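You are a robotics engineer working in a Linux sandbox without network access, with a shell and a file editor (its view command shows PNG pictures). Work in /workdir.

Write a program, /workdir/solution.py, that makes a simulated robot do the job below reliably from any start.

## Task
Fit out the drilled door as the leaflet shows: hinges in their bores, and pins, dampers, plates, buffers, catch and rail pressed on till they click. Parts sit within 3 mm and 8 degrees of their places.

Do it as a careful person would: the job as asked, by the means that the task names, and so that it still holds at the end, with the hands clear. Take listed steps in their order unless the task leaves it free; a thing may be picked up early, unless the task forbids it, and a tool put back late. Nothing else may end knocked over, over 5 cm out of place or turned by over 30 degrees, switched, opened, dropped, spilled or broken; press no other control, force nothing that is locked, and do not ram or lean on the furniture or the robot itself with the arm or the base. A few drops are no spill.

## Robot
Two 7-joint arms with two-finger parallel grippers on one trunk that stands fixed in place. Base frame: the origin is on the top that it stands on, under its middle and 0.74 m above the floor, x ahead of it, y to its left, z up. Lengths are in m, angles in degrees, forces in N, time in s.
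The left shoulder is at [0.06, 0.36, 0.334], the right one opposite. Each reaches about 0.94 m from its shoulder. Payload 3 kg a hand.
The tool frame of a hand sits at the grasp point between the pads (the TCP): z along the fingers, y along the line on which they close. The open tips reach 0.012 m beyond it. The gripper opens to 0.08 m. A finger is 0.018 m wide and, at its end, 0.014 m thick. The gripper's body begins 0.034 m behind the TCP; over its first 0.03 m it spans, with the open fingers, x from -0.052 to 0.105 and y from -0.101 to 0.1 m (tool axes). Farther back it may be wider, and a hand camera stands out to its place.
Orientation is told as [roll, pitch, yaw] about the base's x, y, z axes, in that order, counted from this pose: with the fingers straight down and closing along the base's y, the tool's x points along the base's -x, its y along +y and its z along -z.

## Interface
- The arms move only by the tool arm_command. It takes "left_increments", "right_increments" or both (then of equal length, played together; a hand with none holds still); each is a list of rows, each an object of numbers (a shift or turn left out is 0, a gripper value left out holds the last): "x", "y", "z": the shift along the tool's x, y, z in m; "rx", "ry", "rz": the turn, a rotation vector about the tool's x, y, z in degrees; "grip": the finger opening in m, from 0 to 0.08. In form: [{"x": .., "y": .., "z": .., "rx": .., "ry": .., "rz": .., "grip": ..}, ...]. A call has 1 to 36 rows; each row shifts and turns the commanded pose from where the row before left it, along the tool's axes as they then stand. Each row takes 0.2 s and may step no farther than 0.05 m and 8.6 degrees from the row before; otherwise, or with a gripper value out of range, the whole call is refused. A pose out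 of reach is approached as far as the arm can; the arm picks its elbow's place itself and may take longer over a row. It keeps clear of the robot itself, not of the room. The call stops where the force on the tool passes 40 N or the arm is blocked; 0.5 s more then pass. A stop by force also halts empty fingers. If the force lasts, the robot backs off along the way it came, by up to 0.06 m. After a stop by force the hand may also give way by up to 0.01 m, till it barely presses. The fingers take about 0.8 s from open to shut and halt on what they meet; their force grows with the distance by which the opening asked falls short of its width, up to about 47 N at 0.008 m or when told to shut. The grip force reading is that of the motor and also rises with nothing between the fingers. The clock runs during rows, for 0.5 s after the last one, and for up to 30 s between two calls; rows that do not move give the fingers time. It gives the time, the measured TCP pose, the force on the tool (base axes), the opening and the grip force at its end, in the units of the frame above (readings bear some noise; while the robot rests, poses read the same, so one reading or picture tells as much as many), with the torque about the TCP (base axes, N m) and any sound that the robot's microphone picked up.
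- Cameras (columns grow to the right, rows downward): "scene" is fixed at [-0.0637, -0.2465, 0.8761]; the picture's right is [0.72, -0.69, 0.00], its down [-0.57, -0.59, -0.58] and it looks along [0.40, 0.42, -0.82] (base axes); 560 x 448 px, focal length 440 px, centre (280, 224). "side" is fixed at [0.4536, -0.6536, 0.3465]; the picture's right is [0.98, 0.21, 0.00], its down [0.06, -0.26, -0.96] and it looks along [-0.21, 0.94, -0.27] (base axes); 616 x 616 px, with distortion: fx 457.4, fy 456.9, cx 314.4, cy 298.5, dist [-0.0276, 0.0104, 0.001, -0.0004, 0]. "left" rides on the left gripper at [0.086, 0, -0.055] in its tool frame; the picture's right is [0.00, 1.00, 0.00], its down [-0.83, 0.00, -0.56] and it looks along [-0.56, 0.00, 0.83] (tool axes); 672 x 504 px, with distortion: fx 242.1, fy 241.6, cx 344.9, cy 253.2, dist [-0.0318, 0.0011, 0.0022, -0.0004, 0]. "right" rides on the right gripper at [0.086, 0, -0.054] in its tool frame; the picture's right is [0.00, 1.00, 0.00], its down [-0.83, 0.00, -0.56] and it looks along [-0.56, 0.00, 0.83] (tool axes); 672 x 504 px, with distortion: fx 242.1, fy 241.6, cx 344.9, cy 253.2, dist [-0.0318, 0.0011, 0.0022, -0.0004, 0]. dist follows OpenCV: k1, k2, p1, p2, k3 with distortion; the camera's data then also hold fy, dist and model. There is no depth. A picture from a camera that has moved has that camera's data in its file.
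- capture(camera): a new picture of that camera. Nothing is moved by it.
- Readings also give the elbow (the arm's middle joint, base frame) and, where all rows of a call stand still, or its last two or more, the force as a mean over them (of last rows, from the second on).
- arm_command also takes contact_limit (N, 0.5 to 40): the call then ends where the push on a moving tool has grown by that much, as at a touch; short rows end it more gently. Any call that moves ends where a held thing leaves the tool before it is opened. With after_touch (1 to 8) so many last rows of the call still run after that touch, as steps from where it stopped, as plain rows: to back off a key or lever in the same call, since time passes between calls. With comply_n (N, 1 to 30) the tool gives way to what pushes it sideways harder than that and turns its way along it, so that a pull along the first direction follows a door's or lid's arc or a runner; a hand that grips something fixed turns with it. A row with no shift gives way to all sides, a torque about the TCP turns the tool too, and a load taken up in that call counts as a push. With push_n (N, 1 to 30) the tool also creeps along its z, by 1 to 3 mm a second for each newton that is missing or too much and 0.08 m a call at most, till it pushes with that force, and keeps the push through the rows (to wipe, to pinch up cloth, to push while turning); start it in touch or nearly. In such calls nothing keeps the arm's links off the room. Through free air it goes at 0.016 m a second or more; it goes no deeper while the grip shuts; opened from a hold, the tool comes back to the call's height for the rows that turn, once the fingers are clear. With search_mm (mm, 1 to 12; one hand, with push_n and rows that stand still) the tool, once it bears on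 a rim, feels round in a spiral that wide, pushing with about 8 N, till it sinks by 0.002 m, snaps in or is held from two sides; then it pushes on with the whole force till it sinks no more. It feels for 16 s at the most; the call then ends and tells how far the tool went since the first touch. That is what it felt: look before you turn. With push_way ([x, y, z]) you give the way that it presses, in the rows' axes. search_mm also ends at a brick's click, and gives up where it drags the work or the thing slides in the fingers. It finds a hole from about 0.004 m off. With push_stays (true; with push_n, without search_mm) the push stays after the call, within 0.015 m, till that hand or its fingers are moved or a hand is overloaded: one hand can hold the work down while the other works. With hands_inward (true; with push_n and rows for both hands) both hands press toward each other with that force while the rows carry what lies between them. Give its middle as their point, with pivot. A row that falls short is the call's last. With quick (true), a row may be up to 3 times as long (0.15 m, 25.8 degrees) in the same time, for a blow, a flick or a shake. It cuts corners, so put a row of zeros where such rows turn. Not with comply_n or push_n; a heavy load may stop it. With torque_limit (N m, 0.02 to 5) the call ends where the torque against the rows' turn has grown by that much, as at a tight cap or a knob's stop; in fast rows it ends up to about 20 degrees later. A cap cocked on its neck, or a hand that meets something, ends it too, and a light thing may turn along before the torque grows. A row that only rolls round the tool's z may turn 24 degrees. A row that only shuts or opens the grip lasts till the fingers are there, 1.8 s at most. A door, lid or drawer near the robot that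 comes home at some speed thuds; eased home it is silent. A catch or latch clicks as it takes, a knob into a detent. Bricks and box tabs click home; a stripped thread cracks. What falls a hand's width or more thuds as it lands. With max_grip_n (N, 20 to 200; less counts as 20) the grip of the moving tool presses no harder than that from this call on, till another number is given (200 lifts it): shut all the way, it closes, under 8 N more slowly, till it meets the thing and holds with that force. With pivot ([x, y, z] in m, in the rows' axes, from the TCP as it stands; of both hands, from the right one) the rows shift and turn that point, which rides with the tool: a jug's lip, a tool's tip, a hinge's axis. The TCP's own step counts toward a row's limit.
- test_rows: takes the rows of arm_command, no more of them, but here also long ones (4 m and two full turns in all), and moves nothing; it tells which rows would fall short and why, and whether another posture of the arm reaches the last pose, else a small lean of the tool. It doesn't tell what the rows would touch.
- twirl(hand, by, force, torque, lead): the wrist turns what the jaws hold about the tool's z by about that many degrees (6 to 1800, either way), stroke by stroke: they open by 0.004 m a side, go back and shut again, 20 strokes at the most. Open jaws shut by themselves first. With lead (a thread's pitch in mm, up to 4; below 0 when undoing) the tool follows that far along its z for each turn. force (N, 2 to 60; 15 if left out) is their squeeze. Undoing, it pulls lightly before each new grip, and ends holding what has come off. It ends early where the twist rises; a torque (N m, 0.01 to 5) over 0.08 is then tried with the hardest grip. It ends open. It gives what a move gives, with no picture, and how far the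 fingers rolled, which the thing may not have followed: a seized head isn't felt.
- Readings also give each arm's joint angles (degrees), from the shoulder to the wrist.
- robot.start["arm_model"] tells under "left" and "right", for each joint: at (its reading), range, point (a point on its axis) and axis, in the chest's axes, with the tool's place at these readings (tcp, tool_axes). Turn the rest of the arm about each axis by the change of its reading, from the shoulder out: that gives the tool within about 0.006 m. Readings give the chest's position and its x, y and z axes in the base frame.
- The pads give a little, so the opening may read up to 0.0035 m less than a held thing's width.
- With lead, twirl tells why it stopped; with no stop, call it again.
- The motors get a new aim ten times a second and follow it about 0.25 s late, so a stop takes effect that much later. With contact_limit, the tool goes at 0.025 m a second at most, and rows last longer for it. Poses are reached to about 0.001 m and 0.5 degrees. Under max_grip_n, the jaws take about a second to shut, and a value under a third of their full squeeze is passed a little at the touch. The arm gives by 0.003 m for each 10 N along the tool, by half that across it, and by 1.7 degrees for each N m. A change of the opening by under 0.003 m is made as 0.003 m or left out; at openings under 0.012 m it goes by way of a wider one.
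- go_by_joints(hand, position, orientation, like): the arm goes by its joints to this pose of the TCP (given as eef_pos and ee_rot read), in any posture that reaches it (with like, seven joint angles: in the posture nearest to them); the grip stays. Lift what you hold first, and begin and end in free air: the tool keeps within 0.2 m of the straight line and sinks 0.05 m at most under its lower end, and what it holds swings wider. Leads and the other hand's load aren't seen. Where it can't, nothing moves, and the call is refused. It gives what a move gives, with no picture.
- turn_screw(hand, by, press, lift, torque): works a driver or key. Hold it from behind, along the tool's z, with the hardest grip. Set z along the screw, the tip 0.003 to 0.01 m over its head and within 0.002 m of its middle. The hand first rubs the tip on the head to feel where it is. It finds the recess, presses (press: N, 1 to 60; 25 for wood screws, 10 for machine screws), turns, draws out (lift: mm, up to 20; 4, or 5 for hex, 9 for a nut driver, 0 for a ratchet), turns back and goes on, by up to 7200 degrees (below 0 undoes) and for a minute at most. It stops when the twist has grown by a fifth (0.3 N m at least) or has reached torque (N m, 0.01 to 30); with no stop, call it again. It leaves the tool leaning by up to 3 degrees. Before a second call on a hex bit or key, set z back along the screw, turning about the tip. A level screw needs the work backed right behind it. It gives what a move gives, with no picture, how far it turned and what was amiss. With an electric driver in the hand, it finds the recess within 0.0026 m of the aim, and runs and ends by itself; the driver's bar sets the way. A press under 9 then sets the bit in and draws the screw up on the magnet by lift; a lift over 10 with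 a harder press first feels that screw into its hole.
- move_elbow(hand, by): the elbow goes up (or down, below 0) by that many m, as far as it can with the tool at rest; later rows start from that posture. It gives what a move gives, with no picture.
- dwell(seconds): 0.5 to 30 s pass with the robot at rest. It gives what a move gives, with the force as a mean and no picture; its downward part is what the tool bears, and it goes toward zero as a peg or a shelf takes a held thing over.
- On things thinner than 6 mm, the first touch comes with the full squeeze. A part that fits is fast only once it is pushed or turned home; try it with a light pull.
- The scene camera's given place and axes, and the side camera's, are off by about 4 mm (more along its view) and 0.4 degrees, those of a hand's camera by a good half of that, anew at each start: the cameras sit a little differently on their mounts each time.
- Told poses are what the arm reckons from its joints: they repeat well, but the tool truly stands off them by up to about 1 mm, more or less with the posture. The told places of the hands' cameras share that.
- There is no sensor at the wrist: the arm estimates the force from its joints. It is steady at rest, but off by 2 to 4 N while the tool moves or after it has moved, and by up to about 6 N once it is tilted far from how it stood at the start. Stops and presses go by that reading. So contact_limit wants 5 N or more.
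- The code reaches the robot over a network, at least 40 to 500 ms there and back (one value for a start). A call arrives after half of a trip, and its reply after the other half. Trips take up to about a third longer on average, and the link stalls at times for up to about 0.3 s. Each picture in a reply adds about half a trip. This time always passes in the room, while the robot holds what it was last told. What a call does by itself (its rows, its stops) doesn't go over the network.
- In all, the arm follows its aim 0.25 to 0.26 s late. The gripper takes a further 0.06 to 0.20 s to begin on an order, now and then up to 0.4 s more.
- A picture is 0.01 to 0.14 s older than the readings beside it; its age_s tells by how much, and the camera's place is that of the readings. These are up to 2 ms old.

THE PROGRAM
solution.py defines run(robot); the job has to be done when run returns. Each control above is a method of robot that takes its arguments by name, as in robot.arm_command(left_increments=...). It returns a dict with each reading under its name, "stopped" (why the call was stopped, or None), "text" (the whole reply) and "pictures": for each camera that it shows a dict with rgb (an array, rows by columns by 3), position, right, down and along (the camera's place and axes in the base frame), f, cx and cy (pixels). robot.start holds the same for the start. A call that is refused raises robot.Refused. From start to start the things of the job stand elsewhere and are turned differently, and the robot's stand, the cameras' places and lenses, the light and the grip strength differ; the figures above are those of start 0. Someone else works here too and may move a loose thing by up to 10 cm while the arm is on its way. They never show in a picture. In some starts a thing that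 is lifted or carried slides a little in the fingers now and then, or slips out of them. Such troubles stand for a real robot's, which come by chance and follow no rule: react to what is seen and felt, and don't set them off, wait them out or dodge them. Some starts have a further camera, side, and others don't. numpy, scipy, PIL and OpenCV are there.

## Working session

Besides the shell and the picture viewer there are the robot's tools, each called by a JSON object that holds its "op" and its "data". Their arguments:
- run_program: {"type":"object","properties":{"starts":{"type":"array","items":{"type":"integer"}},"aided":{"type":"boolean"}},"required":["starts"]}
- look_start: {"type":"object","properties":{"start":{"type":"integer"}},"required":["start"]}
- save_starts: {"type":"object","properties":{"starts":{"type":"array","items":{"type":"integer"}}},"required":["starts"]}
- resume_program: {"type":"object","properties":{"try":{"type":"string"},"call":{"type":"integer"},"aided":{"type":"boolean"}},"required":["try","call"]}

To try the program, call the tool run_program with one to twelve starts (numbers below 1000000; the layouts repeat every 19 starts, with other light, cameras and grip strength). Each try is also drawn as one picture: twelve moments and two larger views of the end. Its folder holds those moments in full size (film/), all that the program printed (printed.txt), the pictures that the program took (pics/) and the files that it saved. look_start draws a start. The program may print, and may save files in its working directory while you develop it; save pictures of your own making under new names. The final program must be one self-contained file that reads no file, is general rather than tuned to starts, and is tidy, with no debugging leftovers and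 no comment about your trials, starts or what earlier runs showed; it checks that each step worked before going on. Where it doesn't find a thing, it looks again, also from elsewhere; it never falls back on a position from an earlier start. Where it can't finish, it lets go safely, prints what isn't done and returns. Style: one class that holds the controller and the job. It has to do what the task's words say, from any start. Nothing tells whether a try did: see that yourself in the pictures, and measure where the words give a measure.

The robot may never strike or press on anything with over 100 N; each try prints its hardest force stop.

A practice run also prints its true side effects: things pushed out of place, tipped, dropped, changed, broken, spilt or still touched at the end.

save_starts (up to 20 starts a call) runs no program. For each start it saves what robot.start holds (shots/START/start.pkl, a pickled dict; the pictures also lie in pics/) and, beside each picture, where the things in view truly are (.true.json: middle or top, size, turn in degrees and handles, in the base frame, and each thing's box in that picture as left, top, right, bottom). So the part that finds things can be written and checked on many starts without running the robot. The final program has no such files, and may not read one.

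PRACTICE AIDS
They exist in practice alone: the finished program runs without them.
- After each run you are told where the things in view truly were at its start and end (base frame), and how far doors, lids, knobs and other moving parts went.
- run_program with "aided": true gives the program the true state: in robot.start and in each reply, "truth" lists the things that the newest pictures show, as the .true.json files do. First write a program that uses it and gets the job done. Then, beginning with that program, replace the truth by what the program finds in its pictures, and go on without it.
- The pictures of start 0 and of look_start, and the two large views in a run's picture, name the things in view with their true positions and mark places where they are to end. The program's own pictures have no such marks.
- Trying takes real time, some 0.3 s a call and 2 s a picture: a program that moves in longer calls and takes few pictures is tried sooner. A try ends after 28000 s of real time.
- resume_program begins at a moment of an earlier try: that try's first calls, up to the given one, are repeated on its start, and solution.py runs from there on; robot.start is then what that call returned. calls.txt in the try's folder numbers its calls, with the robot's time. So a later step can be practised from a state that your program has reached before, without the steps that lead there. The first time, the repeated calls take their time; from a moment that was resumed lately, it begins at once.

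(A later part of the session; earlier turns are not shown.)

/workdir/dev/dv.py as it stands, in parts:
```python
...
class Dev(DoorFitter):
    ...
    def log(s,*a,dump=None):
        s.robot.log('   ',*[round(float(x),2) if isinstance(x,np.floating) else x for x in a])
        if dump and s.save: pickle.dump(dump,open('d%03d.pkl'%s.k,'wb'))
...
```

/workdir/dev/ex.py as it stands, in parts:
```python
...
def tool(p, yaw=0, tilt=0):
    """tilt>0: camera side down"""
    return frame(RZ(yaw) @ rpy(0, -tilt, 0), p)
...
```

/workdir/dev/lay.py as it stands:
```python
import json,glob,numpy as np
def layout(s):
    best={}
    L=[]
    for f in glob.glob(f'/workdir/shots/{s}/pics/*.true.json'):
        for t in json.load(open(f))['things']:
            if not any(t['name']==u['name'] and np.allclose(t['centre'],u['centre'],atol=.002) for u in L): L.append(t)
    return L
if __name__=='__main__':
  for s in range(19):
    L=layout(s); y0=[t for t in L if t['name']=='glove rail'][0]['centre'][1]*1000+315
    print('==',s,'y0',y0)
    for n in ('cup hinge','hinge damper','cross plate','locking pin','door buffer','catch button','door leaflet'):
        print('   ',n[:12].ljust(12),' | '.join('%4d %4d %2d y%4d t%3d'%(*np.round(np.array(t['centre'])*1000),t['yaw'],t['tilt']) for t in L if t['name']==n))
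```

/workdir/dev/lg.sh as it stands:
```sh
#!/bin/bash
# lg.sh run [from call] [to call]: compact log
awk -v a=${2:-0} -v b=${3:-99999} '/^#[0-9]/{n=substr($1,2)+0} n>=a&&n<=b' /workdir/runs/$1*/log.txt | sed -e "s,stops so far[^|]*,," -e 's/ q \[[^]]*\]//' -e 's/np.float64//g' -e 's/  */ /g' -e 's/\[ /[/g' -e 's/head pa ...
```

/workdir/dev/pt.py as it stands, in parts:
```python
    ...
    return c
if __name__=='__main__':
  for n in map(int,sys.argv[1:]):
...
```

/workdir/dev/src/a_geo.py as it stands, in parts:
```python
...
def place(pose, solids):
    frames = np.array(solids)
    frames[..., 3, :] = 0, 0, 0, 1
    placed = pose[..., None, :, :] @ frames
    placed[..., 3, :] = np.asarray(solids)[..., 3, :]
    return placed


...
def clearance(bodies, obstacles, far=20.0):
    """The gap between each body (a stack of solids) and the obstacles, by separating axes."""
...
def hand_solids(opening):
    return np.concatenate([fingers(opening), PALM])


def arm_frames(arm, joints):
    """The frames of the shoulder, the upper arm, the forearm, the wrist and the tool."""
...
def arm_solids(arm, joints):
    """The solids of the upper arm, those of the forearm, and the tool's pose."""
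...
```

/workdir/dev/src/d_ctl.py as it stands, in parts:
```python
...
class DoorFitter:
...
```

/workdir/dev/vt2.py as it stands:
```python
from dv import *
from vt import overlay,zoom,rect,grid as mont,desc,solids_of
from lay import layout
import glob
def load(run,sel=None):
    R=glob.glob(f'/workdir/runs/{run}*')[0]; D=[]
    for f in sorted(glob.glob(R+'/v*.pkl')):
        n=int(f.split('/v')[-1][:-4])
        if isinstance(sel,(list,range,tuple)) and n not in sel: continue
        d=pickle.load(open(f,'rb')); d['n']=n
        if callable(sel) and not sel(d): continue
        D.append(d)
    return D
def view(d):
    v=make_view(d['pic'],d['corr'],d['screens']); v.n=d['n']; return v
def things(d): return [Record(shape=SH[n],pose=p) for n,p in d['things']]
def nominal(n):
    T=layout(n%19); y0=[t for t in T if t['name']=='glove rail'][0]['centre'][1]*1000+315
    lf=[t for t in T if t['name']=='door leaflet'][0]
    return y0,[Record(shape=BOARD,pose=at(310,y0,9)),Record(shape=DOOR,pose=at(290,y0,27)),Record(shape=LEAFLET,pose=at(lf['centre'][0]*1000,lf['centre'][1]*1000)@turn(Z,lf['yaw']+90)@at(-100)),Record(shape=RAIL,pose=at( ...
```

```bash
cd /workdir; cat > dev/rf.py <<'E'
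from vt2 import *
import re,ast
st=pickle.load(open('/workdir/shots/0/start.pkl','rb'))
c=DoorFitter(Record(start=st)); A={a.name[0].upper():a for a in c.arms}
ok=[];bad=[]
for f in sorted(glob.glob('/workdir/runs/*/log.txt')):
    q={}
    for l in open(f):
        m=re.match(r'#\d+ t\d+ w\d+ (\w) (J )?.* q (\[[^\]]*\])',l)
        if m:
            new=np.array(eval(m[3]),float)
            if m[2]: ok.append((m[1],q.get(m[1]),new))
            q[m[1]]=new
        elif 'go_by_joints REFUSED' in l and 'like' in l:
            d=ast.literal_eval(l[l.index('{'):]); h=d['hand'][0].upper(); e=(h,q.get(h),np.array(d['like']),f[14:25])
            if not bad or abs(bad[-1][2]-e[2]).max()>0: bad.append(e)
def feats(h,q):
    a=A[h]; up,lo,tool=arm_solids(a,q); H=place(tool,hand_solids(20)); base=np.array(c.fixed[1:])
    return [clearance(H,base[:3],200.),clearance(H,base[3:],200.),clearance(H,up,200.),clearance(H[6:11],lo[:1],200.),clearance(lo,base[:3],200.),clearance(lo[1:],base[3:],200.),clearance(up,base[:3],200.)]
if __name__=='__main__':
    print('hand-trunk hand-base hand-upper hand-fore lower-trunk wrist-base upper-trunk')
    F=np.array([feats(h,q) for h,_,q in ok]); print(len(ok),'accepted: min',F.min(0),'p1',np.percentile(F,1,0),'p5',np.percentile(F,5,0))
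    for h,p,q,r in bad: print(r,h,np.array(feats(h,q)).round(),'from',p if p is None else p.astype(int),'to',q.round().astype(int))
E
cd dev; python rf.py; python - <<'E'
import pickle
st=pickle.load(open('/workdir/shots/0/start.pkl','rb')); print(st['arm_model']['left']['range'])
E
```

```text
hand-trunk hand-base hand-upper hand-fore lower-trunk wrist-base upper-trunk
1854 accepted: min [ 21.9   4.2   3.1   0.9  12.   27.7 -17.8] p1 [ 47.6  21.3  48.6   3.7  33.3  61.4 105.6] p5 [ 83.1  52.  104.1  13.7  79.7  92.  153. ]
009_start11 L [107.  43. 200.  32. 126.  80. 153.] from [-44 -30  -1 141  -1  69   0] to [ 56  28  23 113   0  59 -37]
009_start11 L [138.  50. 200.  38. 115. 151. 173.] from [ 57  20  22 124  15  47  30] to [  53   14   23  121   -3   54 -145]
009_start11 L [131.  28. 200.  46. 125. 139. 163.] from [ 57  20  22 124  15  47  30] to [ 58  16  20 122  16  53  29]
009_start11 L [191.  55. 200.  16. 168. 135. 140.] from [ 57  20  22 124  15  47  30] to [ 75  18  -1 110   6  58  77]
009_start3/ R [200.  55.  98.  26. 200.  28. 200.] from [-80  30  97 156 -50  40  35] to [-109   34  100  171  -58   51   59]
012_start11 R [200. 200. 163.  27. 200. 144. 200.] from [-55 -17 101 148  33  33 -36] to [-71  20  99 152  48  50 -85]
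014_start11 L [200.  89.  76.  24. 186. 102.  53.] from [124   3 -78 149  12  43 -40] to [ 127   40 -104  165   45   55   53]
014_start11 L [157. 200. 171.  55. 191. 162. 200.] from [-37  15  96 146  69  11  71] to [-15   2  68 153  32  21 -61]
014_start11 R [ 36. 130.  94.  82. 151.  52. 200.] from [-66  15 100 146 -24  39 -89] to [ -40   33   93  166  -66   36 -175]
014_start11 R [ 38. 128.  94.  84. 137.  48. 200.] from [ -47   24   93  134  -31   52 -155] to [ -41   25   96  167  -59   30 -181]
014_start11 L [200. 198. 172.  65. 200. 139. 186.] from [  38    3  -60  155 -129  -12  -24] to [ 40   1 -42 152 -96  -2  -5]
014_start11 L [200. 177. 172.  72. 200. 121. 183.] from [  38    3  -60  155 -129  -12  -24] to [ 34   0 -43 156 -89   6  -6]
014_start4/ L [200. 175. 161.  27. 200. 199. 200.] from [-35   4  78 146  -9  53 -12] to [-69  18  95 151 -23  48 -69]
014_start4/ L [200. 189. 173.  29. 200. 192. 200.] from [-35   4  78 146  -9  53 -12] to [ -78   14   95  151  -26   47 -109]
014_start4/ R [ 43. 101.  87.  58. 163.  46. 200.] from [-24  34  74 130 -46  50  22] to [-54  31 100 167 -62  36  29]
014_start4/ R [ 99. 103.  62.  47. 168.  41. 200.] from [-24  34  74 130 -46  50  22] to [-57  30 102 168 -60  34 -49]
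014_start4/ R [ 53. 103.  89.  50. 172.  47. 200.] from [-24  34  74 130 -46  50  22] to [-56  31  99 167 -61  35  41]
014_start4/ R [200.  18.  -2.  45. 142.  77. 200.] from [-81  16 116 162 123 -13  20] to [-83  13 112 169 143 -20  35]
[[-164.0, 164.0], [-99.0, 99.0], [-164.0, 164.0], [6.0, 174.0], [-164.0, 164.0], [-33.0, 179.0], [-209.0, 119.0]]
```

```bash
cd /workdir/dev; cat > rf2.py <<'E'
from rf import *
def f2(h,q):
    a=A[h]; up,lo,tool=arm_solids(a,q); H=place(tool,hand_solids(20)); base=np.array(c.fixed[1:])
    return [clearance(lo[:1],base[3:],200.),clearance(lo,up[:1],200.),clearance(H,up[:1],200.),clearance(H,up[1:2],200.),clearance(lo[1:],up[1:2],200.),q[3],tool[2,3],arm_frames(a,q)[2][2,3],arm_frames(a,q)[3][2,3]]
print('fore-base lower-shoulder hand-shoulder hand-upper wrist-upper q4 toolz elbowz wristz')
F=np.array([f2(h,q) for h,_,q in ok]); print('min',F.min(0),'\np1',np.percentile(F,1,0),'\np5',np.percentile(F,5,0),'max q4',F[:,5].max())
for h,p,q,r in bad: print(r,h,np.array(f2(h,q)).round(),q.round().astype(int))
print('accepted with q4>=165')
for (h,p,q),f in zip(ok,F):
    if q[3]>=166: print(h,f.round(),q.astype(int))
E
python rf2.py | head -70
```

```text
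fore-base lower-shoulder hand-shoulder hand-upper wrist-upper q4 toolz elbowz wristz
min [ 93.4 -30.3   3.1  49.5  27.2  67.   45.2 431.  242.6] 
p1 [119.1   5.4  48.6 104.8  48.6  91.   57.2 530.6 268.4] 
p5 [142.8  43.4 104.1 153.3  96.4 114.   83.  577.2 292.7] max q4 171.0
009_start11 L [140. 200. 200. 200. 200. 113. 121. 576. 341.] [ 56  28  23 113   0  59 -37]
009_start11 L [200. 200. 200. 200. 200. 121. 198. 622. 415.] [  53   14   23  121   -3   54 -145]
009_start11 L [200. 200. 200. 200. 200. 122. 182. 616. 393.] [ 58  16  20 122  16  53  29]
009_start11 L [197. 200. 200. 200. 200. 110. 226. 609. 440.] [ 75  18  -1 110   6  58  77]
009_start3/ R [ 99. -20.  98. 158.  34. 171.  92. 605. 314.] [-109   34  100  171  -58   51   59]
012_start11 R [200.  88. 163. 200. 143. 152. 198. 636. 367.] [-71  20  99 152  48  50 -85]
014_start11 L [140.  24.  76. 156.  77. 165. 134. 590. 351.] [ 127   40 -104  165   45   55   53]
014_start11 L [199.  97. 171. 200. 164. 153. 142. 649. 341.] [-15   2  68 153  32  21 -61]
014_start11 R [124. -10.  94. 178.  51. 166. 104. 602. 311.] [ -40   33   93  166  -66   36 -175]
014_start11 R [120. -14.  94. 164.  48. 167. 104. 624. 311.] [ -41   25   96  167  -59   30 -181]
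014_start11 L [200.  71. 172. 187. 130. 152. 162. 649. 348.] [ 40   1 -42 152 -96  -2  -5]
014_start11 L [186.  43. 172. 188. 109. 156. 141. 650. 336.] [ 34   0 -43 156 -89   6  -6]
014_start4/ L [200. 104. 161. 200. 196. 151. 140. 637. 361.] [-69  18  95 151 -23  48 -69]
014_start4/ L [200. 106. 173. 200. 192. 151. 140. 642. 362.] [ -78   14   95  151  -26   47 -109]
014_start4/ R [120. -16.  87. 191.  46. 167. 114. 611. 321.] [-54  31 100 167 -62  36  29]
014_start4/ R [116. -13.  62. 162.  42. 168. 114. 616. 321.] [-57  30 102 168 -60  34 -49]
014_start4/ R [121. -15.  89. 197.  48. 167. 114. 612. 321.] [-56  31  99 167 -61  35  41]
014_start4/ R [112.  22.  -2.  58.  79. 169. 104. 649. 311.] [-83  13 112 169 143 -20  35]
accepted with q4>=165
L [132.  36.  97. 173.  96. 166. 127. 646. 335.] [-11 -18  63 166  36  28 -73]
L [109.  85. 120. 118. 117. 168.  82. 648. 287.] [-45   1 -13 168   9  58  17]
R [121.  81. 166. 169.  84. 170. 140. 659. 361.] [ -48  -19   14  170   30   46 -168]
L [111.  96. 158. 170. 121. 167.  51. 642. 274.] [-110    5   20  167   14   37  -14]
L [110.  -8.  86. 129.  54. 167.  64. 615. 275.] [-129  -24  103  167   53   65  -31]
L [112.  -8.  53. 110.  52. 168.  95. 616. 306.] [-113  -28   85  168   51   72  -29]
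L [ 93.  61. 114. 167.  82. 170.  55. 643. 269.] [ 99   5 -32 170 -33  43  12]
R [125.  11.  47. 106.  54. 168. 136. 580. 358.] [-84 -44  71 168  50  70 -40]
R [104. -12.  70. 126.  41. 170.  99. 596. 322.] [-87 -37  79 170  55  61 -41]
R [121.  81. 123. 134.  93. 170. 138. 660. 360.] [ -91  -18    2  170   21   51 -114]
L [174.  47. 146. 158.  43. 168. 327. 608. 479.] [ 25 -47  12 168  66  49  -6]
L [174.  49. 156. 182.  49. 166. 298. 629. 457.] [ 25 -39  19 166  76  44 -12]
L [174.  47. 135. 137.  43. 168. 327. 608. 479.] [ 26 -47  12 168  66  48 -97]
L [173.  46. 136. 140.  49. 166. 295. 628. 456.] [  23  -39   21  166   77   45 -103]
L [161.  37. 156. 164.  37. 170. 319. 613. 466.] [  41  -46   -2  170   57   39 -181]
L [161.  45. 169. 177.  37. 168. 291. 636. 446.] [  49  -37   -2  168   66   31 -188]
L [161.  36. 155. 162.  39. 170. 320. 613. 466.] [  42  -46   -3  170   56   38 -180]
L [173.  47. 139. 139.  49. 166. 297. 628. 456.] [ 24 -39  20 166  77  44  78]
R [123.  21. 137. 149.  43. 167. 112. 655. 315.] [ 37  -6  37 167  77  11 -97]
R [113.  30. 141. 138.  27. 170. 140. 658. 336.] [ 43 -14  29 170  65  15 -85]
R [104.  44. 149. 146.  36. 168.  58. 640. 266.] [ 79   6   5 168  74   3  79]
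R [138.  43. 149. 170.  42. 167. 170. 658. 367.] [ 47 -18  24 167  72  26  54]
R [153.  30.  91. 129.  45. 168. 235. 604. 429.] [ 15 -44  42 168  64  52  35]
R [146.  21.  67. 129.  44. 169. 225. 493. 433.] [-14 -68  58 169  54  75  17]
L [152.  39.  60. 124.  91. 166. 178. 613. 400.] [-43 -38  53 166  34  62 -24]
R [118.  25. 112. 187.  98. 168. 111. 647. 321.] [104 -16 -65 168 -30  26  -9]
L [132.   0.  73. 150.  57. 166. 141. 597. 348.] [ 123   38 -106  166   59   44   83]
L [128.  66. 162. 160.  98. 168. 141. 660. 351.] [  6 -14  -6 168  30  29  64]
L [120.  57. 163. 163.  86. 168. 112. 658. 325.] [  9  -8  -7 168  36  25  59]
L [141. 114. 196. 169. 125. 166. 180. 660. 360.] [ 17 -14   3 166  15  14  48]
L [160.  90. 143. 160. 132. 166. 214. 645. 419.] [  30  -30   24  166   -3   44 -108]
L [125.  54. 132. 163. 121. 167. 117. 656. 324.] [ -19   -9   41  167   17   21 -114]
R [119.  29.  73. 110. 120. 168. 113. 653. 323.] [ 29 -12  53 168   3  62 -13]
R [135.  40.  52. 106. 124. 166. 126. 652. 342.] [ 28 -16  52 166  15  64   4]
R [160.  41.  97. 132.  45. 168. 258. 624. 444.] [ -9 -40  24 168  66  63  41]
L [119.  67. 121. 147. 110. 169. 118. 659. 340.] [ -56  -13  -20  169   10   48 -132]
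L [134.  81. 116. 134.  81. 170. 179. 651. 398.] [ -74  -28   11  170   28   54 -103]
L [134.  25.  65. 135.  48. 170. 181. 609. 401.] [-96 -41  47 170  50  61 -76]
L [104. -30.  72. 131.  34. 170. 117. 540. 336.] [-118  -52   80  170   69   65  -48]
L [125.  17.  93. 144.  88. 170. 177. 606. 380.] [-107  -40   56  170   26   47  -25]
L [143.  50. 152. 183. 119. 168. 213. 639. 397.] [-100  -31   37  168  -13   32   -5]
L [143.  40. 154. 192.  55. 167. 205. 657. 382.] [-93 -21  17 167 -51  15  14]
L [137.  56. 128. 133.  50. 166. 162. 660. 347.] [-88 -11  -1 166 -90  -2  34]
L [128. 103. 188. 200. 118. 168. 126. 660. 351.] [ -28  -14   -6  168   -8   50 -175]
L [135.  83. 152. 155. 101. 167. 137. 660. 356.] [-53 -14   0 167  29  42 -96]
L [132.  34. 130. 187. 122. 167. 137. 647. 347.] [-55 -20  54 167  16  32 -20]
L [109. -11.  76. 145.  41. 169. 111. 610. 320.] [-96 -32  79 169  56  37  13]
```

```bash
cd /workdir; W=190 dev/lg.sh 014_start11 387 452 | grep -v -E "J err|CHECKPOINT|view " | head -50; echo ......; W=190 dev/lg.sh 014_start11 526 580 | grep -v -E "CHECKPOINT|view " | head -70
```

```text
#387 t706 L [-0.8 -0. -36.4] x3 -> [368.6 122.2 114.7] [-0.1 -1.3 120.1] F [0.8 -0.9 -1.5] gap 0.0 
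#388 t707 L [0 0 0] x1 [80.0] -> [368.9 121.9 114.6] [0. -0.8 120.1] F [2. 0.3 -0.9] gap 79.6 
 inspect pin [(45, 'pin', (-0.1)), (24, 'pin', (1.0)), (23, 'pin', (0.0)), (15, 'pin', (1.0))] [166.7 -89.9 15.1]
 TRUTH pin [165. -88. 15.] yaw 23.0 tilt 90 mine-true [1.7 -1.9 0.1] my tilt 90 yaw 21
 plans pin [('l', 'M', 19.0), ('l', 'P', 12.9), ('l', 'P', 13.0), ('l', 'P', 14.4), ('l', 'P', 14.5), ('r', 'M', 19.9), ('r', 'P', 13.5), ('r', 'P', 13.9), ('r', 'P', 12.4)]
#399 t731 R [0 0 0] x1 [14.0] -> [336.1 -635.5 381.2] [-0.1 0. -45.1] F [-0.1 -0.2 0.8] gap 13.8 
#- go_by_joints REFUSED it found no way there; nothing moved {'hand': 'right', 'position': [0.163, -0.063, 0.104], 'orientation': [-0.0, 0.002, -69.541], 'like': [-39.681, 32.58, 92.936, 165
#- go_by_joints REFUSED it found no way there; nothing moved {'hand': 'right', 'position': [0.163, -0.063, 0.104], 'orientation': [-0.0, 0.002, -69.541], 'like': [-39.681, 32.58, 92.936, 165
 SETBACK no free way for the right arm
 inspect pin [(39, 'pin', (-0.0)), (21, 'pin', (0.0)), (13, 'pin', (1.0)), (11, 'pin', (-1.0))] [166.5 -89.2 15.5]
 TRUTH pin [165. -88. 15.] yaw 23.0 tilt 90 mine-true [1.5 -1.2 0.5] my tilt 90 yaw 24
 plans pin [('l', 'M', 18.8), ('l', 'P', 14.6), ('l', 'P', 14.5), ('l', 'P', 16.3), ('l', 'P', 13.5), ('r', 'M', 19.7), ('r', 'P', 14.8), ('r', 'P', 14.6), ('r', 'P', 13.1)]
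#417 t773 R [0 0 0] x1 [14.0] -> [335.6 -635. 380.4] [0.1 -0.2 -44.9] F [0.9 -0.7 1.6] gap 13.8 
#- go_by_joints REFUSED it found no way there; nothing moved {'hand': 'right', 'position': [0.163, -0.063, 0.104], 'orientation': [-0.0, 0.0, -68.086], 'like': [-41.481, 25.203, 96.434, 166.
#- go_by_joints REFUSED it found no way there; nothing moved {'hand': 'right', 'position': [0.163, -0.063, 0.104], 'orientation': [-0.0, 0.0, -68.086], 'like': [-41.481, 25.203, 96.434, 166.
 SETBACK no free way for the right arm
 inspect pin [(5, 'plate', (0.1)), (5, 'plate', (-0.1)), (5, 'plate', (0.1)), (5, 'plate', (-1.0))] [21. -280.7 8.8]
 SETBACK the pin is not where it was
#439 t812 R [0 0 0] x1 [80.0] -> [335.5 -635. 381. ] [0.1 -0.2 -45. ] F [-0.5 0.5 1. ] gap 80.1 
 refit board [0.3 -0.8 0. ] [0. -0. -0.1] 626.82 976.04
 refit door [0. 0. 0.] [-0. -0. -0.] 0 0
 refit leaflet [0. 0. 0.] [0. -0. 0.] 0 0
 found pin [36.2 -263.8 6.1] 16.92
 inspect pin [(15, 'plate', (1.0)), (9, 'plate', (-1.0)), (3, 'plate', (-0.1)), (1, 'plate', (-0.1))] [32. -275.7 9.8]
 SETBACK the pin is not where it was
......
#526 t1016 R [-0.4 0. -23.6] x2 -> [370.9 64.8 105.4] [0.1 -11.9 59.8] F [-0.7 -0.8 -0.1] gap 0.0  | 
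#527 t1018 R J err [-0.2 0.6 0.3] dq 4 -> [537.8 -185.2 204. ] [-1.5 -7.7 25. ] F [0. -1.2 0.7] gap 0.0  | 
#528 t1020 R J err [-0.1 0.1 -0.2] dq 1 -> [510.4 -463.2 298.2] [-1.5 -3.8 -10.3] F [0. 0.3 1.4] gap 0.0  | 
#529 t1022 R J err [1.2 0. -0.1] dq 0 -> [336.6 -635.3 381.2] [0.2 0.2 -45. ] F [0.2 -0.6 1.1] gap 0.0  | 
#530 t1024 L [0 0 0] x1 [80.0] -> [334.9 635.5 380.8] [-0.1 -0.1 44.8] F [2.1 -0.8 -0.9] gap 80.1  | 
#531 t1028 L J err [-0. -0.4 0.3] dq 3 -> [151.7 577.9 117.7] [-14. -23.2 -46.9] F [0. 2.5 -1.1] gap 80.1  | 
#533 t1030 L J err [0.2 -0.1 0.3] dq 3 -> [214. 579. 179.4] [-15.1 -16. -16.1] F [-1.1 1.1 -2. ] gap 80.1  | 
#534 t1032 L J err [0.3 0. -0.2] dq 2 -> [238.5 569.5 183.8] [-14.1 -4.2 16.7] F [0.4 2.1 -1. ] gap 80.1  | 
#535 t1034 L J err [-0.4 -0.1 -0.5] dq 5 -> [207.7 562.3 114.5] [-5.5 9.9 55.1] F [0.1 1.1 -0.1] gap 80.1  | 
#537 t1036 L J err [-0. -0.2 0.6] dq 4 -> [165.3 627.3 176.9] [13.2 9. 56.4] F [0.6 0.1 -0.6] gap 80.1  | 
#538 t1037 L J err [-0.4 0.3 -0.4] dq 3 -> [148.4 698.3 211.5] [25.3 0.8 50.9] F [1.3 0.8 -0.4] gap 80.1  | 
#539 t1039 L J err [-0.4 0.4 0. ] dq 2 -> [157. 733.8 206. ] [28.2 -8.8 40. ] F [0. 0. 0.4] gap 80.1  | 
#540 t1040 L J err [0.3 -0.4 0.2] dq 2 -> [165.8 700.5 163.9] [20. -15.8 29.3] F [1.2 1.7 0.7] gap 80.1  | 
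#541 t1042 L J err [0. 0. 0.4] dq 2 -> [134. 594.7 119.2] [0. -15.5 24.4] F [1.2 0.7 -0.8] gap 80.1  | 
 inspect damper [(91, 'damper', (0.0)), (78, 'damper', (-0.0)), (33, 'damper', (-0.1)), (20, 'damper', (-0.0))] [127.1 533.5 11.3]
 TRUTH damper [127. 534. 11.] yaw -100.0 tilt 90 mine-true [0.1 -0.5 0.3] my tilt 90 yaw -188
 plans damper [('l', 'M', 22.6)]
#543 t1048 L [0 0 0] x1 [43.5] -> [134.1 595.1 119. ] [0.1 -15.4 24.4] F [1.3 0.6 -0.8] gap 43.0  | 
#544 t1050 L J err [0.3 -0.3 -0.5] dq 2 -> [167. 598.8 136.5] [1.9 -20.7 15.7] F [-0.1 1. -1.9] gap 43.0  | 
#545 t1052 L J err [-0.1 -0.2 0.2] dq 4 -> [202.8 583.8 140.7] [-1. -26.3 9.5] F [1.1 2.7 -1.3] gap 43.0  | 
#546 t1055 L J err [-0. -0.4 0.3] dq 2 -> [130.2 534.7 105.8] [0.4 -8.1 -153.9] F [1.6 0.8 -0.3] gap 43.0  | 
#547 t1057 L [7.9 -0.8 53.6] x4 -> [131. 535.3 50.9] [0.3 -8.2 -153.8] F [0.6 0.6 0.2] gap 43.0  | 
 refit damper [-0. -0.2 -0.3] [0.1 0.1 0.3] 136.38 281.45
#549 t1058 L [-0.9 0.1 20.6] x2 -> [127.3 533.3 30.3] [0.8 -8.3 -153.9] F [-0.3 1. 1.2] gap 43.0  | 
#550 t1060 L [0.3 0. 13.7] x7 {cl: 6} -> [125.5 532.6 17.6] [0.3 -8.3 -153.3] F [0.7 1.4 0.2] gap 43.0  | 
 reached [-0.4 -0.4 -0.8] [0.1 -0.1 -0.3]
#551 t1061 L [0 0 0] x1 [0.0] -> [125.6 532.6 17.5] [0.3 -8.2 -153.3] F [0.6 1.5 0.4] gap 36.9  | 
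#552 t1063 L [-4.3 0.2 -29.7] x7 -> [125.7 532.3 47.1] [0.3 -8.2 -153.4] F [0.5 0.5 -1.9] gap 36.9  | 
#553 t1064 L [-0.7 0. -55.8] x3 -> [131.4 535.9 102.2] [0.3 -8.2 -153.4] F [1.3 0.6 -3.3] gap 36.9  | 
#554 t1069 L J err [-0.1 0.1 0.2] dq 1 -> [131.5 536.6 127.5] [0.4 -8.3 -153.4] F [0.5 0.2 -1.7] gap 36.9  | 
#555 t1071 L J err [0. 0. -0.1] dq 3 -> [384.3 584.4 133.4] [-2.4 21.5 -149.6] F [-0.9 0.4 -0.6] gap 36.9  | 
#556 t1074 L J err [-0. -0.3 0.6] dq 12 -> [594.7 542.3 283.4] [8. 44.5 -132.5] F [-0.3 3. -2.9] gap 36.9  | 
#557 t1076 L J err [0.4 -0. 0. ] dq 3 -> [676.9 388.4 439.4] [25.3 45.5 -111.3] F [0.5 2.6 -2.4] gap 36.9  | 
#558 t1078 L J err [-0.1 0.2 0. ] dq 3 -> [640.5 136.7 444. ] [20.7 30.2 -116.4] F [0.1 2.9 -0.8] gap 36.9  | 
#559 t1080 L J err [0. -0.3 -0.4] dq 1 -> [464.6 -125.2 303.5] [0. -0.2 -133.7] F [0.8 2.6 -0.7] gap 36.9  | 
#560 t1082 L J err [-0.1 0.3 -0.1] dq 3 -> [491.5 108.3 247.1] [-8.2 4.5 -164.8] F [0.9 0.3 0.3] gap 36.9  | 
#561 t1084 L J err [-0.5 0.2 -0.6] dq 3 -> [325.9 183.2 108.7] [0.8 -8. 143.5] F [-0.5 0.4 -0.5] gap 36.9  | 
#562 t1085 L [-10.2 -3.4 50.8] x4 -> [315.5 194.7 64.5] [0.4 -8.5 143.7] F [1. 0.2 0.4] gap 0.0  | | row 4 (left hand): the held thing left the tool; the commanded pose is now the measured o
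 SETBACK the damper has slipped away
#563 t1086 L [-7.5 0.3 -49.9] x4 -> [315.5 194.5 115.7] [0.5 -8.4 143.7] F [1. 1.4 -3. ] gap 0.0  | 
#564 t1088 L [0 0 0] x1 [80.0] -> [315.6 194.6 115.5] [0.5 -8.4 143.7] F [1. 1.3 -2.7] gap 80.1  | 
#565 t1090 L J err [-0.4 0.1 0.4] dq 4 -> [322.3 118. 152.9] [-19.2 -21.3 122.6] F [0.8 1.8 -1.6] gap 80.1  | 
#567 t1092 L J err [0.3 -0.1 0.3] dq 3 -> [365.8 136. 173.6] [-14.7 -23.5 -145.3] F [-1.2 1. -2.1] gap 80.1  | 
#569 t1094 L J err [0.2 0.3 -0. ] dq 5 -> [378.8 247.4 152.1] [-18.5 -21.1 -123.8] F [-0.1 -0.2 -0.8] gap 80.1  | 
#570 t1095 L J err [-0.6 0.1 -0.2] dq 1 -> [402.4 328.2 209.8] [-2.5 -19.1 -109.9] F [0.8 0.8 -2.2] gap 80.1  | 
#572 t1098 L J err [-0.6 0.1 -0. ] dq 3 -> [364.4 192.1 193. ] [-10.2 0.1 -76.4] F [1.3 1.9 -0.3] gap 80.1  | 
#573 t1100 L J err [-0.2 -0.3 0. ] dq 0 -> [271.9 72.8 181. ] [3.6 5.2 -43.8] F [1.9 0. -0.3] gap 80.1  | 
 refit board [-0.2 0. -0. ] [0. -0. 0.] 5119.67 7351.9
 refit door [1. -0.1 -0. ] [0. -0. 0.3] 3078.11 4201.17
 refit leaflet [1.3 1.4 0. ] [0. 0. -0.4] 2796.48 5515.97
 found damper [279.8 162.8 38. ] 111.13
#575 t1108 L J err [-0.4 -1. -0.2] dq 0 -> [445.6 314.4 285.9] [2.1 1.7 -0.6] F [0.8 0.8 -1.9] gap 80.1  | 
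#576 t1109 L J err [-0.8 -0.1 -0.3] dq 0 -> [334.6 635.4 381. ] [-0.3 0.2 45.3] F [1.3 -0.9 -1.4] gap 80.1  | 
#577 t1111 R [0 0 0] x1 [80.0] -> [335.3 -635.7 381. ] [0.2 0.2 -45. ] F [0.4 0. 0.2] gap 80.1  | 
#578 t1113 R J err [0.6 0.7 -0.2] dq 1 -> [530.6 -429.5 306.9] [-5.1 0. -2.2] F [-0.1 -0.1 0.5] gap 80.1  | 
#579 t1114 R J err [-0.3 0.7 -0.5] dq 0 -> [528.3 -89.1 209. ] [-4.4 -0.9 42.3] F [0.4 0.3 1.8] gap 80.1  | 
#580 t1117 R J err [1. -0.8 -0.1] dq 1 -> [259.3 188. 106. ] [1.8 -5.6 85.4] F [-0.1 0.5 0.7] gap 80.1  | 
```

```bash
cd /workdir; W=170 dev/lg.sh 014_start11 726 1012 | grep -v -E "J err|CHECKPOINT" | grep -v -E "^#.* \[0 0 0\] x1 \[80" | cut -c1-170 | sed -e 's/ F \[[^]]*\]//' | head -190
```

```text
#727 t1353 L [-0.3 0.1 -8.3] x1 -> [382. 88.4 115. ] [0.5 -1.9 1. ] gap 28.6  | 
 view 137 fetch/inspect/close_views
 view 138 fetch/inspect/close_views
 view 139 fetch/inspect/close_views
 inspect buffer [(44, 'buffer', (-0.1)), (28, 'buffer', (-1.0)), (22, 'buffer', (1.0)), (15, 'buffer', (0.1))] [270.5 -167.3 16.5]
 TRUTH buffer [269. -167. 16.] yaw -140.0 tilt 90 mine-true [1.5 -0.3 0.5] my tilt 90 yaw -141
 plans buffer [('l', 'M', 20.2), ('r', 'M', 21.2)]
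#737 t1373 L [0 0 0] x1 [24.9] -> [242.8 -154.2 111.4] [3.6 -5.3 122.4] gap 25.2  | 
#740 t1379 L [0.5 -0. 44.5] x3 -> [268.5 -166.8 59.9] [0.3 0.6 -84.8] gap 25.2  | 
 view 140 fetch/take/approach
 refit buffer [-0.4 0.1 0. ] [-0. -0. 0.1] 11.33 51.74
 SETBACK the buffer has been moved
#742 t1380 L [0.5 0.2 -44.3] x3 -> [268.9 -165.8 104.3] [0.2 0.6 -84.9] gap 25.2  | 
 view 141 fetch/inspect/close_views
 view 142 fetch/inspect/close_views
 view 143 fetch/inspect/close_views
 inspect buffer [(47, 'buffer', (-0.1)), (28, 'buffer', (1.0)), (21, 'buffer', (-1.0)), (17, 'buffer', (-0.1))] [449.8 -72.5 17. ]
 TRUTH buffer [449. -72. 16.] yaw 92.0 tilt 90 mine-true [0.8 -0.5 1. ] my tilt 90 yaw -268
 plans buffer [('l', 'M', 19.4), ('r', 'M', 19.3)]
#756 t1408 R [0 0 0] x1 [21.0] -> [442.9 -95. 116.1] [10.4 -21.6 -113.7] gap 21.4  | 
#759 t1412 R [0.3 0.2 43.3] x3 -> [460.2 -72.8 60.2] [0. -0.1 -178.6] gap 21.4  | 
 view 144 fetch/take/approach
 refit buffer [-0.3 0.2 -0. ] [-0. 0. 0.1] 34.1 79.3
#761 t1414 R [0.1 -0.8 20.7] x2 -> [460.7 -72.4 40.4] [-0.1 -0.1 -178.5] gap 21.4  | 
#762 t1414 R [-0.5 -0.4 0.9] x1 -> [460.2 -71.6 38.9] [0.4 0.1 -178.1] gap 21.4  | 
#763 t1416 R [-0. 0.3 13.4] x7 {cl: 6} -> [460.5 -72.1 26.2] [0. 0.3 -178.4] gap 21.4  | 
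 reached [0.3 0.1 -0.7] [0. 0.3 -0. ]
#764 t1417 R [0 0 0] x1 [0.0] -> [460.6 -72.1 26.4] [-0.5 0.1 -178.4] gap 12.8  | 
#765 t1419 R [0.1 -0.3 -30. ] x7 -> [460.3 -72.3 56.3] [-0.5 0.2 -178.4] gap 12.8  | 
#766 t1420 R [0.2 -0.5 -51.9] x3 -> [460. -71.5 108. ] [-0.5 0.1 -178.4] gap 12.8  | 
#769 t1426 R [-0.3 0.1 49.1] x4 -> [313.1 184.2 58.3] [-0.1 0.3 69.8] gap 12.8  | 
#770 t1430 R [-0.2 0.4 19.6] x20 {cl: 5} -> [312.8 184.2 44.5] [-0.1 0.3 69.8] gap 12.8  | | row 17 (right hand): TOUCH
#771 t1432 R [0 0 0] x1 [20.3] -> [312.8 184.2 44.5] [-0.1 0.3 69.8] gap 20.7  | 
#772 t1433 R [0. 0. -35.] x3 -> [312.8 184.4 79. ] [-0.1 0.2 69.8] gap 20.7  | 
#773 t1434 R [0.1 -0. -25.1] x2 -> [313.2 184.5 104.1] [-0.1 0.2 69.8] gap 20.7  | 
 view 145 fetch/inspect/close_views
 view 146 fetch/inspect/close_views
 view 147 fetch/inspect/close_views
 inspect buffer [(46, 'buffer', (-0.1)), (26, 'buffer', (-1.0)), (25, 'buffer', (1.0)), (22, 'buffer', (1.0))] [318.4 194. 34.2]
 TRUTH buffer [318. 195. 34.] yaw -20.0 tilt 90 mine-true [0.4 -1. 0.2] my tilt 90 yaw -22
 plans buffer [('l', 'M', 29.0), ('r', 'M', 28.4), ('r', 'P', 13.9), ('r', 'P', 14.0), ('r', 'P', 14.4), ('r', 'P', 14.3)]
#789 t1464 R [0 0 0] x1 [12.0] -> [335.4 -635.2 381.3] [-0.1 0. -45. ] gap 11.7  | 
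#794 t1472 R [-0.7 0.1 26.5] x2 -> [322.8 207.1 77.6] [-0.1 -0.1 69.2] gap 11.7  | 
 view 148 fetch/take/approach
 refit buffer [-0.9 0.5 -0.2] [-0. 0. -0.] 28.43 76.79
#796 t1474 R [1. 0.5 21. ] x2 -> [322.3 205.3 57.2] [0.3 0.2 69.2] gap 11.7  | 
#797 t1474 R [-0.9 0.6 0.6] x1 -> [322.1 206.5 55.9] [-0.1 -0.1 69.2] gap 11.7  | 
#798 t1476 R [0.1 0. 13.3] x7 {cl: 6} -> [322.1 206.4 42.1] [-0.1 -0.1 69.2] gap 11.7  | 
 reached [-0. -0. 0.5] [0.1 -0.1 -0. ]
#799 t1477 R [0 0 0] x1 [0.0] -> [322.1 206.6 43.5] [0.3 0.2 69.2] gap 3.2  | 
#800 t1479 R [0.1 0.2 -30. ] x6 -> [322. 207.1 72.9] [0.3 0.2 69.2] gap 3.2  | 
#801 t1480 R [0. 0. -34.1] x2 -> [322.3 206.9 106.7] [0.3 0.2 69.2] gap 3.2  | 
 view 149 hand_over/sight_load/close_views
 view 150 hand_over/sight_load/close_views
 sighted [(36.76428162684654), (35.208738053084474)] [1.1 -0.7 1.7] -2 [0.8 -1. 0.7] [-5.1 1.2 2.4]
#812 t1495 L [0 0 0] x1 [21.0] -> [439.6 87.4 256.4] [-8.2 7.2 75. ] gap 21.1  | 
 view 151 hand_over/take/approach
 refit buffer [0.1 -0.3 0.2] [0. -0. -0.1] 28.21 44.2
#817 t1502 L [0. -0.1 21. ] x2 -> [393.3 83.8 205. ] [63.1 42.9 164.1] gap 21.1  | 
#818 t1503 L [0.3 1. 0.1] x1 -> [392.7 83.8 206.6] [62.7 42.5 163.9] gap 21.1  | 
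#819 t1505 L [-0.3 -0.5 14.7] x8 {cl: 6} -> [393.1 70.2 201.2] [62.6 43.2 163.8] gap 21.1  | 
 reached [-0.4 0.4 -0.2] [0.3 0. 0.4]
#820 t1506 L [0 0 0] x1 [0.0] -> [393.2 70.3 201.2] [62.6 43.2 163.8] gap 12.8  | 
#821 t1507 R [0 0 0] x1 [10.7] -> [383.1 48.1 183.3] [-58.3 50.2 -136.6] gap 11.2  | 
#822 t1508 R [-0. 0. -35.] x3 -> [393.5 16.1 195.2] [-58.3 50.2 -136.6] gap 11.2  | 
#828 t1518 L [-21.7 -0.3 46.5] x4 -> [203.7 348.7 68. ] [0.1 45.2 0.5] gap 12.6  | 
 view 152 insert/hold_over/sight_door
 refit door [-0.7 -0.3 0.2] [0. 0. 0.] 224.72 232.15
 refit buffer [2.5 -0.2 -0.1] [0.2 -3.6 0. ] 33.45 50.91
 TRUTH buffer [203. 349. 52.] yaw 129.0 tilt 4 mine-true [-0. -0.5 0.8] my tilt 3 yaw -105
#830 t1518 L [-5.5 0.8 7.6] x1 -> [201.9 350.2 58.6] [-0.5 48.6 -0.3] gap 12.6  | 
#831 t1519 L [-0.1 -0.7 -0.3] x1 -> [202.5 349. 58.7] [-0.4 48.5 -0.4] gap 12.6  | 
#832 t1520 L [0.2 0.5 0.2] x1 -> [202.4 349.5 58.5] [0.3 48.7 0.7] gap 12.6  | 
#833 t1522 L [-11.7 -0.2 10.6] x8 {cl: 8} -> [202.3 349.6 45.1] [0.3 48.7 0.6] gap 12.9  | | row 8 (left hand): TOUCH
 height 0.39 of 9
#834 t1524 L [0 0 0] x8 {'push_n': 26, 'push_way': [-0.75, -0.0, 0.66]} -> [202.3 349.8 43.6] [0.1 49.1 0.6] gap 12.9  | heard: snap | 
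 pushed -1.1 [-0.1 0.4] 1
#835 t1526 L [0 0 0] x1 [20.4] -> [202.3 349.9 43.6] [0. 49.1 0.6] gap 20.9  | 
#836 t1527 L [0. -0. -35.] x3 -> [228.9 350.5 61.5] [0. 48.9 0.3] gap 20.9  | 
 view 153 insert/sight_door
 refit door [0.6 -0.3 0.1] [0. -0. -0.] 253.7 260.84
 TRUTH buffer [200. 350. 28.] yaw 128.0 tilt 0 mine-true [1.2 -1. 1.8] my tilt 0 yaw -90
 SEATED buffer True
#838 t1529 L [40.3 -0. -35.2] x4 -> [228.4 349.9 115.3] [0. 48.9 0.2] gap 20.9  | 
 view 154 fetch/inspect/close_views
 view 155 fetch/inspect/close_views
 view 156 fetch/inspect/close_views
 inspect buffer [(45, 'buffer', (-0.1)), (24, 'buffer', (-1.0)), (18, 'buffer', (-0.1)), (18, 'buffer', (1.0))] [270.6 -167.4 16.5]
 TRUTH buffer [269. -167. 16.] yaw -140.0 tilt 90 mine-true [1.6 -0.4 0.5] my tilt 97 yaw -139
 plans buffer [('l', 'M', 20.4), ('r', 'M', 21.4)]
#849 t1550 L [0 0 0] x1 [24.6] -> [301.1 -196.1 110.1] [3.5 -18.2 -128.9] gap 24.5  | 
#851 t1554 L [-0.1 -0.4 44.5] x3 -> [270.1 -166.9 61.3] [-1.9 0.5 -82.9] gap 24.5  | 
 view 157 fetch/take/approach
 refit buffer [-0.2 -0.3 0.1] [0. 0. 0.4] 16.6 56.64
#853 t1555 L [-0.6 -0.1 21.8] x2 -> [268.8 -167.6 38.7] [-1.9 0.5 -82.9] gap 24.5  | 
#854 t1556 L [0.2 0.5 -0.8] x1 -> [269.8 -167.2 40.1] [-2. 1. -82.4] gap 24.5  | 
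#855 t1558 L [-0.2 -0.5 14.6] x8 {cl: 6} -> [268.1 -167.4 25.5] [-1.9 0.6 -82.4] gap 24.5  | 
 reached [-0. -0.7 0. ] [-0.1 0. -0.2]
#856 t1559 L [0 0 0] x1 [0.0] -> [268.3 -167.4 25.5] [-2.4 0.4 -82.9] gap 15.0  | 
#857 t1561 L [0.2 -1.3 -30. ] x7 -> [268. -167.4 55.5] [-2.4 0.4 -82.9] gap 15.0  | 
#858 t1562 L [0.4 -2.2 -53.3] x3 -> [267.9 -167.3 108.6] [-2.4 0.5 -82.9] gap 15.0  | 
#863 t1570 L [8.7 -6.4 51.5] x4 -> [315.1 194.2 58.1] [-5.5 6.1 -83.7] gap 14.6  | 
#864 t1575 L [-2.4 2.4 19.4] x20 {cl: 5} -> [315.3 194.1 42.9] [-5.8 5.7 -83.9] gap 14.6  | | row 18 (left hand): TOUCH
#865 t1576 L [0 0 0] x1 [22.1] -> [315.3 194.2 42.8] [-5.8 5.7 -83.9] gap 21.8  | 
#866 t1577 L [0. -0. -35.] x3 -> [319.4 191.4 77.9] [-5.7 5.7 -83.8] gap 21.8  | 
#867 t1578 L [3.7 -3.7 -36.7] x3 -> [319.3 191.2 114.6] [-5.7 5.7 -83.9] gap 21.8  | 
 view 158 fetch/inspect/close_views
 view 159 fetch/inspect/close_views
 view 160 fetch/inspect/close_views
 inspect buffer [(50, 'buffer', (-0.1)), (25, 'buffer', (1.0)), (24, 'buffer', (-1.0)), (21, 'buffer', (0.1))] [315.6 194.7 34.3]
 TRUTH buffer [315. 195. 34.] yaw -144.0 tilt 90 mine-true [0.6 -0.3 0.3] my tilt 90 yaw -143
 plans buffer [('l', 'M', 29.1), ('l', 'P', 10.9), ('l', 'P', 11.3), ('l', 'P', 9.8), ('r', 'M', 28.5), ('r', 'P', 9.2), ('r', 'P', 9.4)]
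#878 t1599 R [0 0 0] x1 [12.0] -> [335.4 -635.4 381.2] [0. 0. -45.1] gap 11.2  | 
#883 t1607 R [0.4 0.4 26.7] x2 -> [323.1 183.4 77.3] [-0.4 0. 125.9] gap 11.2  | 
 view 161 fetch/take/approach
 refit buffer [-1.3 0. 0.1] [-0.1 -0. -0.2] 37.16 95.18
#885 t1608 R [-1.6 0.6 20.4] x2 -> [322.1 184.8 56.6] [0.2 0.3 125.5] gap 11.2  | 
#886 t1609 R [0.1 0.5 -0.2] x1 -> [321.5 184.4 56.8] [0.1 -0.2 126. ] gap 11.2  | 
#887 t1611 R [0.2 -0.3 13.9] x7 {cl: 6} -> [321.9 184.8 43. ] [0.1 0.3 125.5] gap 11.2  | 
 reached [-0.3 -0.3 -0.2] [-0.1 0.2 0.2]
#888 t1612 R [0 0 0] x1 [0.0] -> [321.9 184.8 43.1] [0.1 0.3 125.5] gap 3.2  | 
#889 t1614 R [0.2 0.1 -30. ] x6 -> [321.6 184. 72.8] [0.2 0.3 125.5] gap 3.2  | 
#890 t1615 R [0.2 0.1 -34.9] x2 -> [321.2 184.4 108.7] [0. 0.2 125.5] gap 3.2  | 
 view 162 hand_over/sight_load/close_views
 view 163 hand_over/sight_load/close_views
 sighted [(21.13348477632489), (42.03751957986287)] [1. 1.1 4. ] -4 [2.1 2.8 -2.3] [22.8 -8.1 -2. ]
 SETBACK the buffer has slid in the fingers
 view 164 hand_over/sight_load/close_views
 view 165 hand_over/sight_load/close_views
 sighted [(27.54833758790092), (31.48349512381143)] [-0. 2.8 -7.6] -4 [-0.9 0.3 -3.3] [-3.2 3.1 0.7]
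#906 t1639 L [0 0 0] x1 [21.0] -> [447.4 160.1 249.4] [18.4 7.2 78.9] gap 21.3  | 
 view 166 hand_over/take/approach
 refit buffer [0.1 0.1 -0.2] [-0. 0. 0.] 19.2 80.05
 SETBACK the buffer has been moved
 view 167 hand_over/sight_load/close_views
 view 168 hand_over/sight_load/close_views
 sighted [(25.103117194626112), (31.97649728449554)] [1.9 -1. 2.5] 4 [2.4 -5.5 5.3] [-19.2 8.5 15.8]
#921 t1663 L [0 0 0] x1 [21.0] -> [315.7 161.8 252.8] [19.7 44.3 80.2] gap 21.1  | 
 view 169 hand_over/take/approach
 refit buffer [-0. -0.3 -0. ] [0. -0. 0.3] 27.07 74.51
#926 t1671 L [-0.2 0. 21.1] x2 -> [308.9 95. 227.1] [-95.9 -48.8 -13.1] gap 21.1  | 
#927 t1672 L [-0.7 0.1 -0.9] x1 -> [310.1 96.8 228. ] [-95.9 -48.8 -12.6] gap 21.1  | 
#928 t1672 L [0.5 0.3 1.1] x1 -> [310.1 94.9 227.9] [-95.9 -48.8 -12.6] gap 21.1  | 
#929 t1674 L [0.8 -0.3 13.3] x7 {cl: 6} -> [305.5 82.2 227.9] [-95.7 -49. -13.1] gap 21.1  | 
 reached [0.4 0.4 0.2] [0. 0.2 0.1]
#930 t1675 L [0 0 0] x1 [0.0] -> [304.7 82.6 228.5] [-95.9 -49. -13.1] gap 12.9  | 
#931 t1677 R [0 0 0] x1 [10.7] -> [290.7 58. 225.1] [45.4 -23.6 48. ] gap 11.2  | 
#932 t1678 R [0. -0. -35.] x3 -> [302.5 34.2 247.1] [45.4 -23.6 48. ] gap 11.2  | 
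 SETBACK the buffer has slipped away
 view 170 look_round/survey
 view 171 look_round/survey
 view 172 look_round/survey
 view 173 look_round/survey
 refit board [-1. -0.4 -0. ] [0. -0. -0.1] 7242.97 9245.53
 refit door [-1.1 0.5 -0. ] [0. -0. -0.1] 3501.55 4513.92
 refit leaflet [-0.7 0.3 0. ] [-0. 0. -0.2] 1902.61 3968.35
 found buffer [240.1 40.9 34. ] 30.08
 view 174 fetch/inspect/close_views
 view 175 fetch/inspect/close_views
 view 176 fetch/inspect/close_views
 inspect buffer [(27, 'buffer', (-1.0)), (19, 'buffer', (1.0)), (19, 'buffer', (0.0)), (19, 'buffer', (1.0))] [240.5 40.9 35.4]
 TRUTH buffer [238. 40. 37.] yaw 60.0 tilt 122 mine-true [2.5 0.9 -1.6] my tilt 180 yaw 90
 plans buffer [('l', 'M', 18.4), ('l', 'P', 14.1), ('l', 'P', 12.0), ('r', 'M', 18.2), ('r', 'P', 12.3), ('r', 'P', 15.0)]
#965 t1743 L [0 0 0] x1 [12.0] -> [335.2 635.2 381.2] [0. -0.1 45. ] gap 12.1  | 
#968 t1748 L [-6.1 -1.2 17.8] x2 -> [240.3 40.2 85.9] [-0.5 -0.3 -120.1] gap 12.1  | 
 view 177 fetch/take/approach
 refit buffer [1.1 0.1 -0.2] [-0. -0. 0.] 10.98 74.54
 SETBACK the buffer has been moved
#970 t1749 L [-0.1 -0.2 -18.3] x1 -> [240.2 40.4 104.4] [-0.4 -0.4 -120.2] gap 12.1  | 
 view 178 fetch/inspect/close_views
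 view 179 fetch/inspect/close_views
 view 180 fetch/inspect/close_views
 inspect buffer [(29, 'buffer', (1.0)), (26, 'buffer', (-1.0)), (26, 'buffer', (1.0)), (20, 'buffer', (-0.0))] [240.4 40.8 34.6]
 TRUTH buffer [238. 40. 37.] yaw 60.0 tilt 122 mine-true [2.4 0.8 -2.4] my tilt 10 yaw -90
 plans buffer [('l', 'F', 3.3), ('l', 'M', 18.3), ('r', 'F', 2.4), ('r', 'M', 18.2)]
#981 t1768 R [0 0 0] x1 [21.0] -> [189.7 18.8 121.3] [10.5 -12. -116.5] gap 20.6  | 
#983 t1771 R [1.6 -3.8 25. ] x2 -> [239.7 48.7 82.8] [8.2 -4.9 -150.4] gap 20.6  | 
 view 181 fetch/take/approach
 refit buffer [-0.6 -0.6 0.3] [0. -0. 0.] 24.38 73.14
#985 t1772 R [0.1 0.5 20.9] x2 -> [240.3 45.3 62.1] [8.3 -5. -150.4] gap 20.6  | 
#986 t1773 R [-0.5 0.2 -0.1] x1 -> [240.4 45.4 62.5] [8.2 -4.9 -150.4] gap 20.6  | 
#987 t1774 R [-0.6 0.2 0.3] x1 -> [239.8 44.1 62.3] [8.2 -4.9 -150.4] gap 20.6  | 
#988 t1776 R [0.5 -0.6 13.9] x7 {cl: 6} -> [239.8 42.6 48.4] [7.8 -4.9 -149.8] gap 20.6  | 
 reached [-0.1 -0.1 0.1] [0.3 0.1 -0.5]
#989 t1777 R [0 0 0] x1 [0.0] -> [239.9 42.5 48.3] [7.8 -4.9 -149.8] gap 12.6  | 
#990 t1779 R [-2.6 4.1 -29.6] x7 -> [239.9 42.8 77.9] [7.8 -4.9 -149.8] gap 12.6  | 
#991 t1780 R [-3.3 5.3 -38.4] x2 -> [239.3 42.6 117.2] [7.8 -4.9 -149.8] gap 12.6  | 
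#993 t1785 R [8.8 -14.9 47.7] x4 -> [200.7 39.2 67.3] [0.1 0.1 74.6] gap 12.6  | 
 view 182 insert/hold_over/sight_door
 refit door [0.2 0.2 -0.5] [0. -0. -0.1] 384.92 598.45
```

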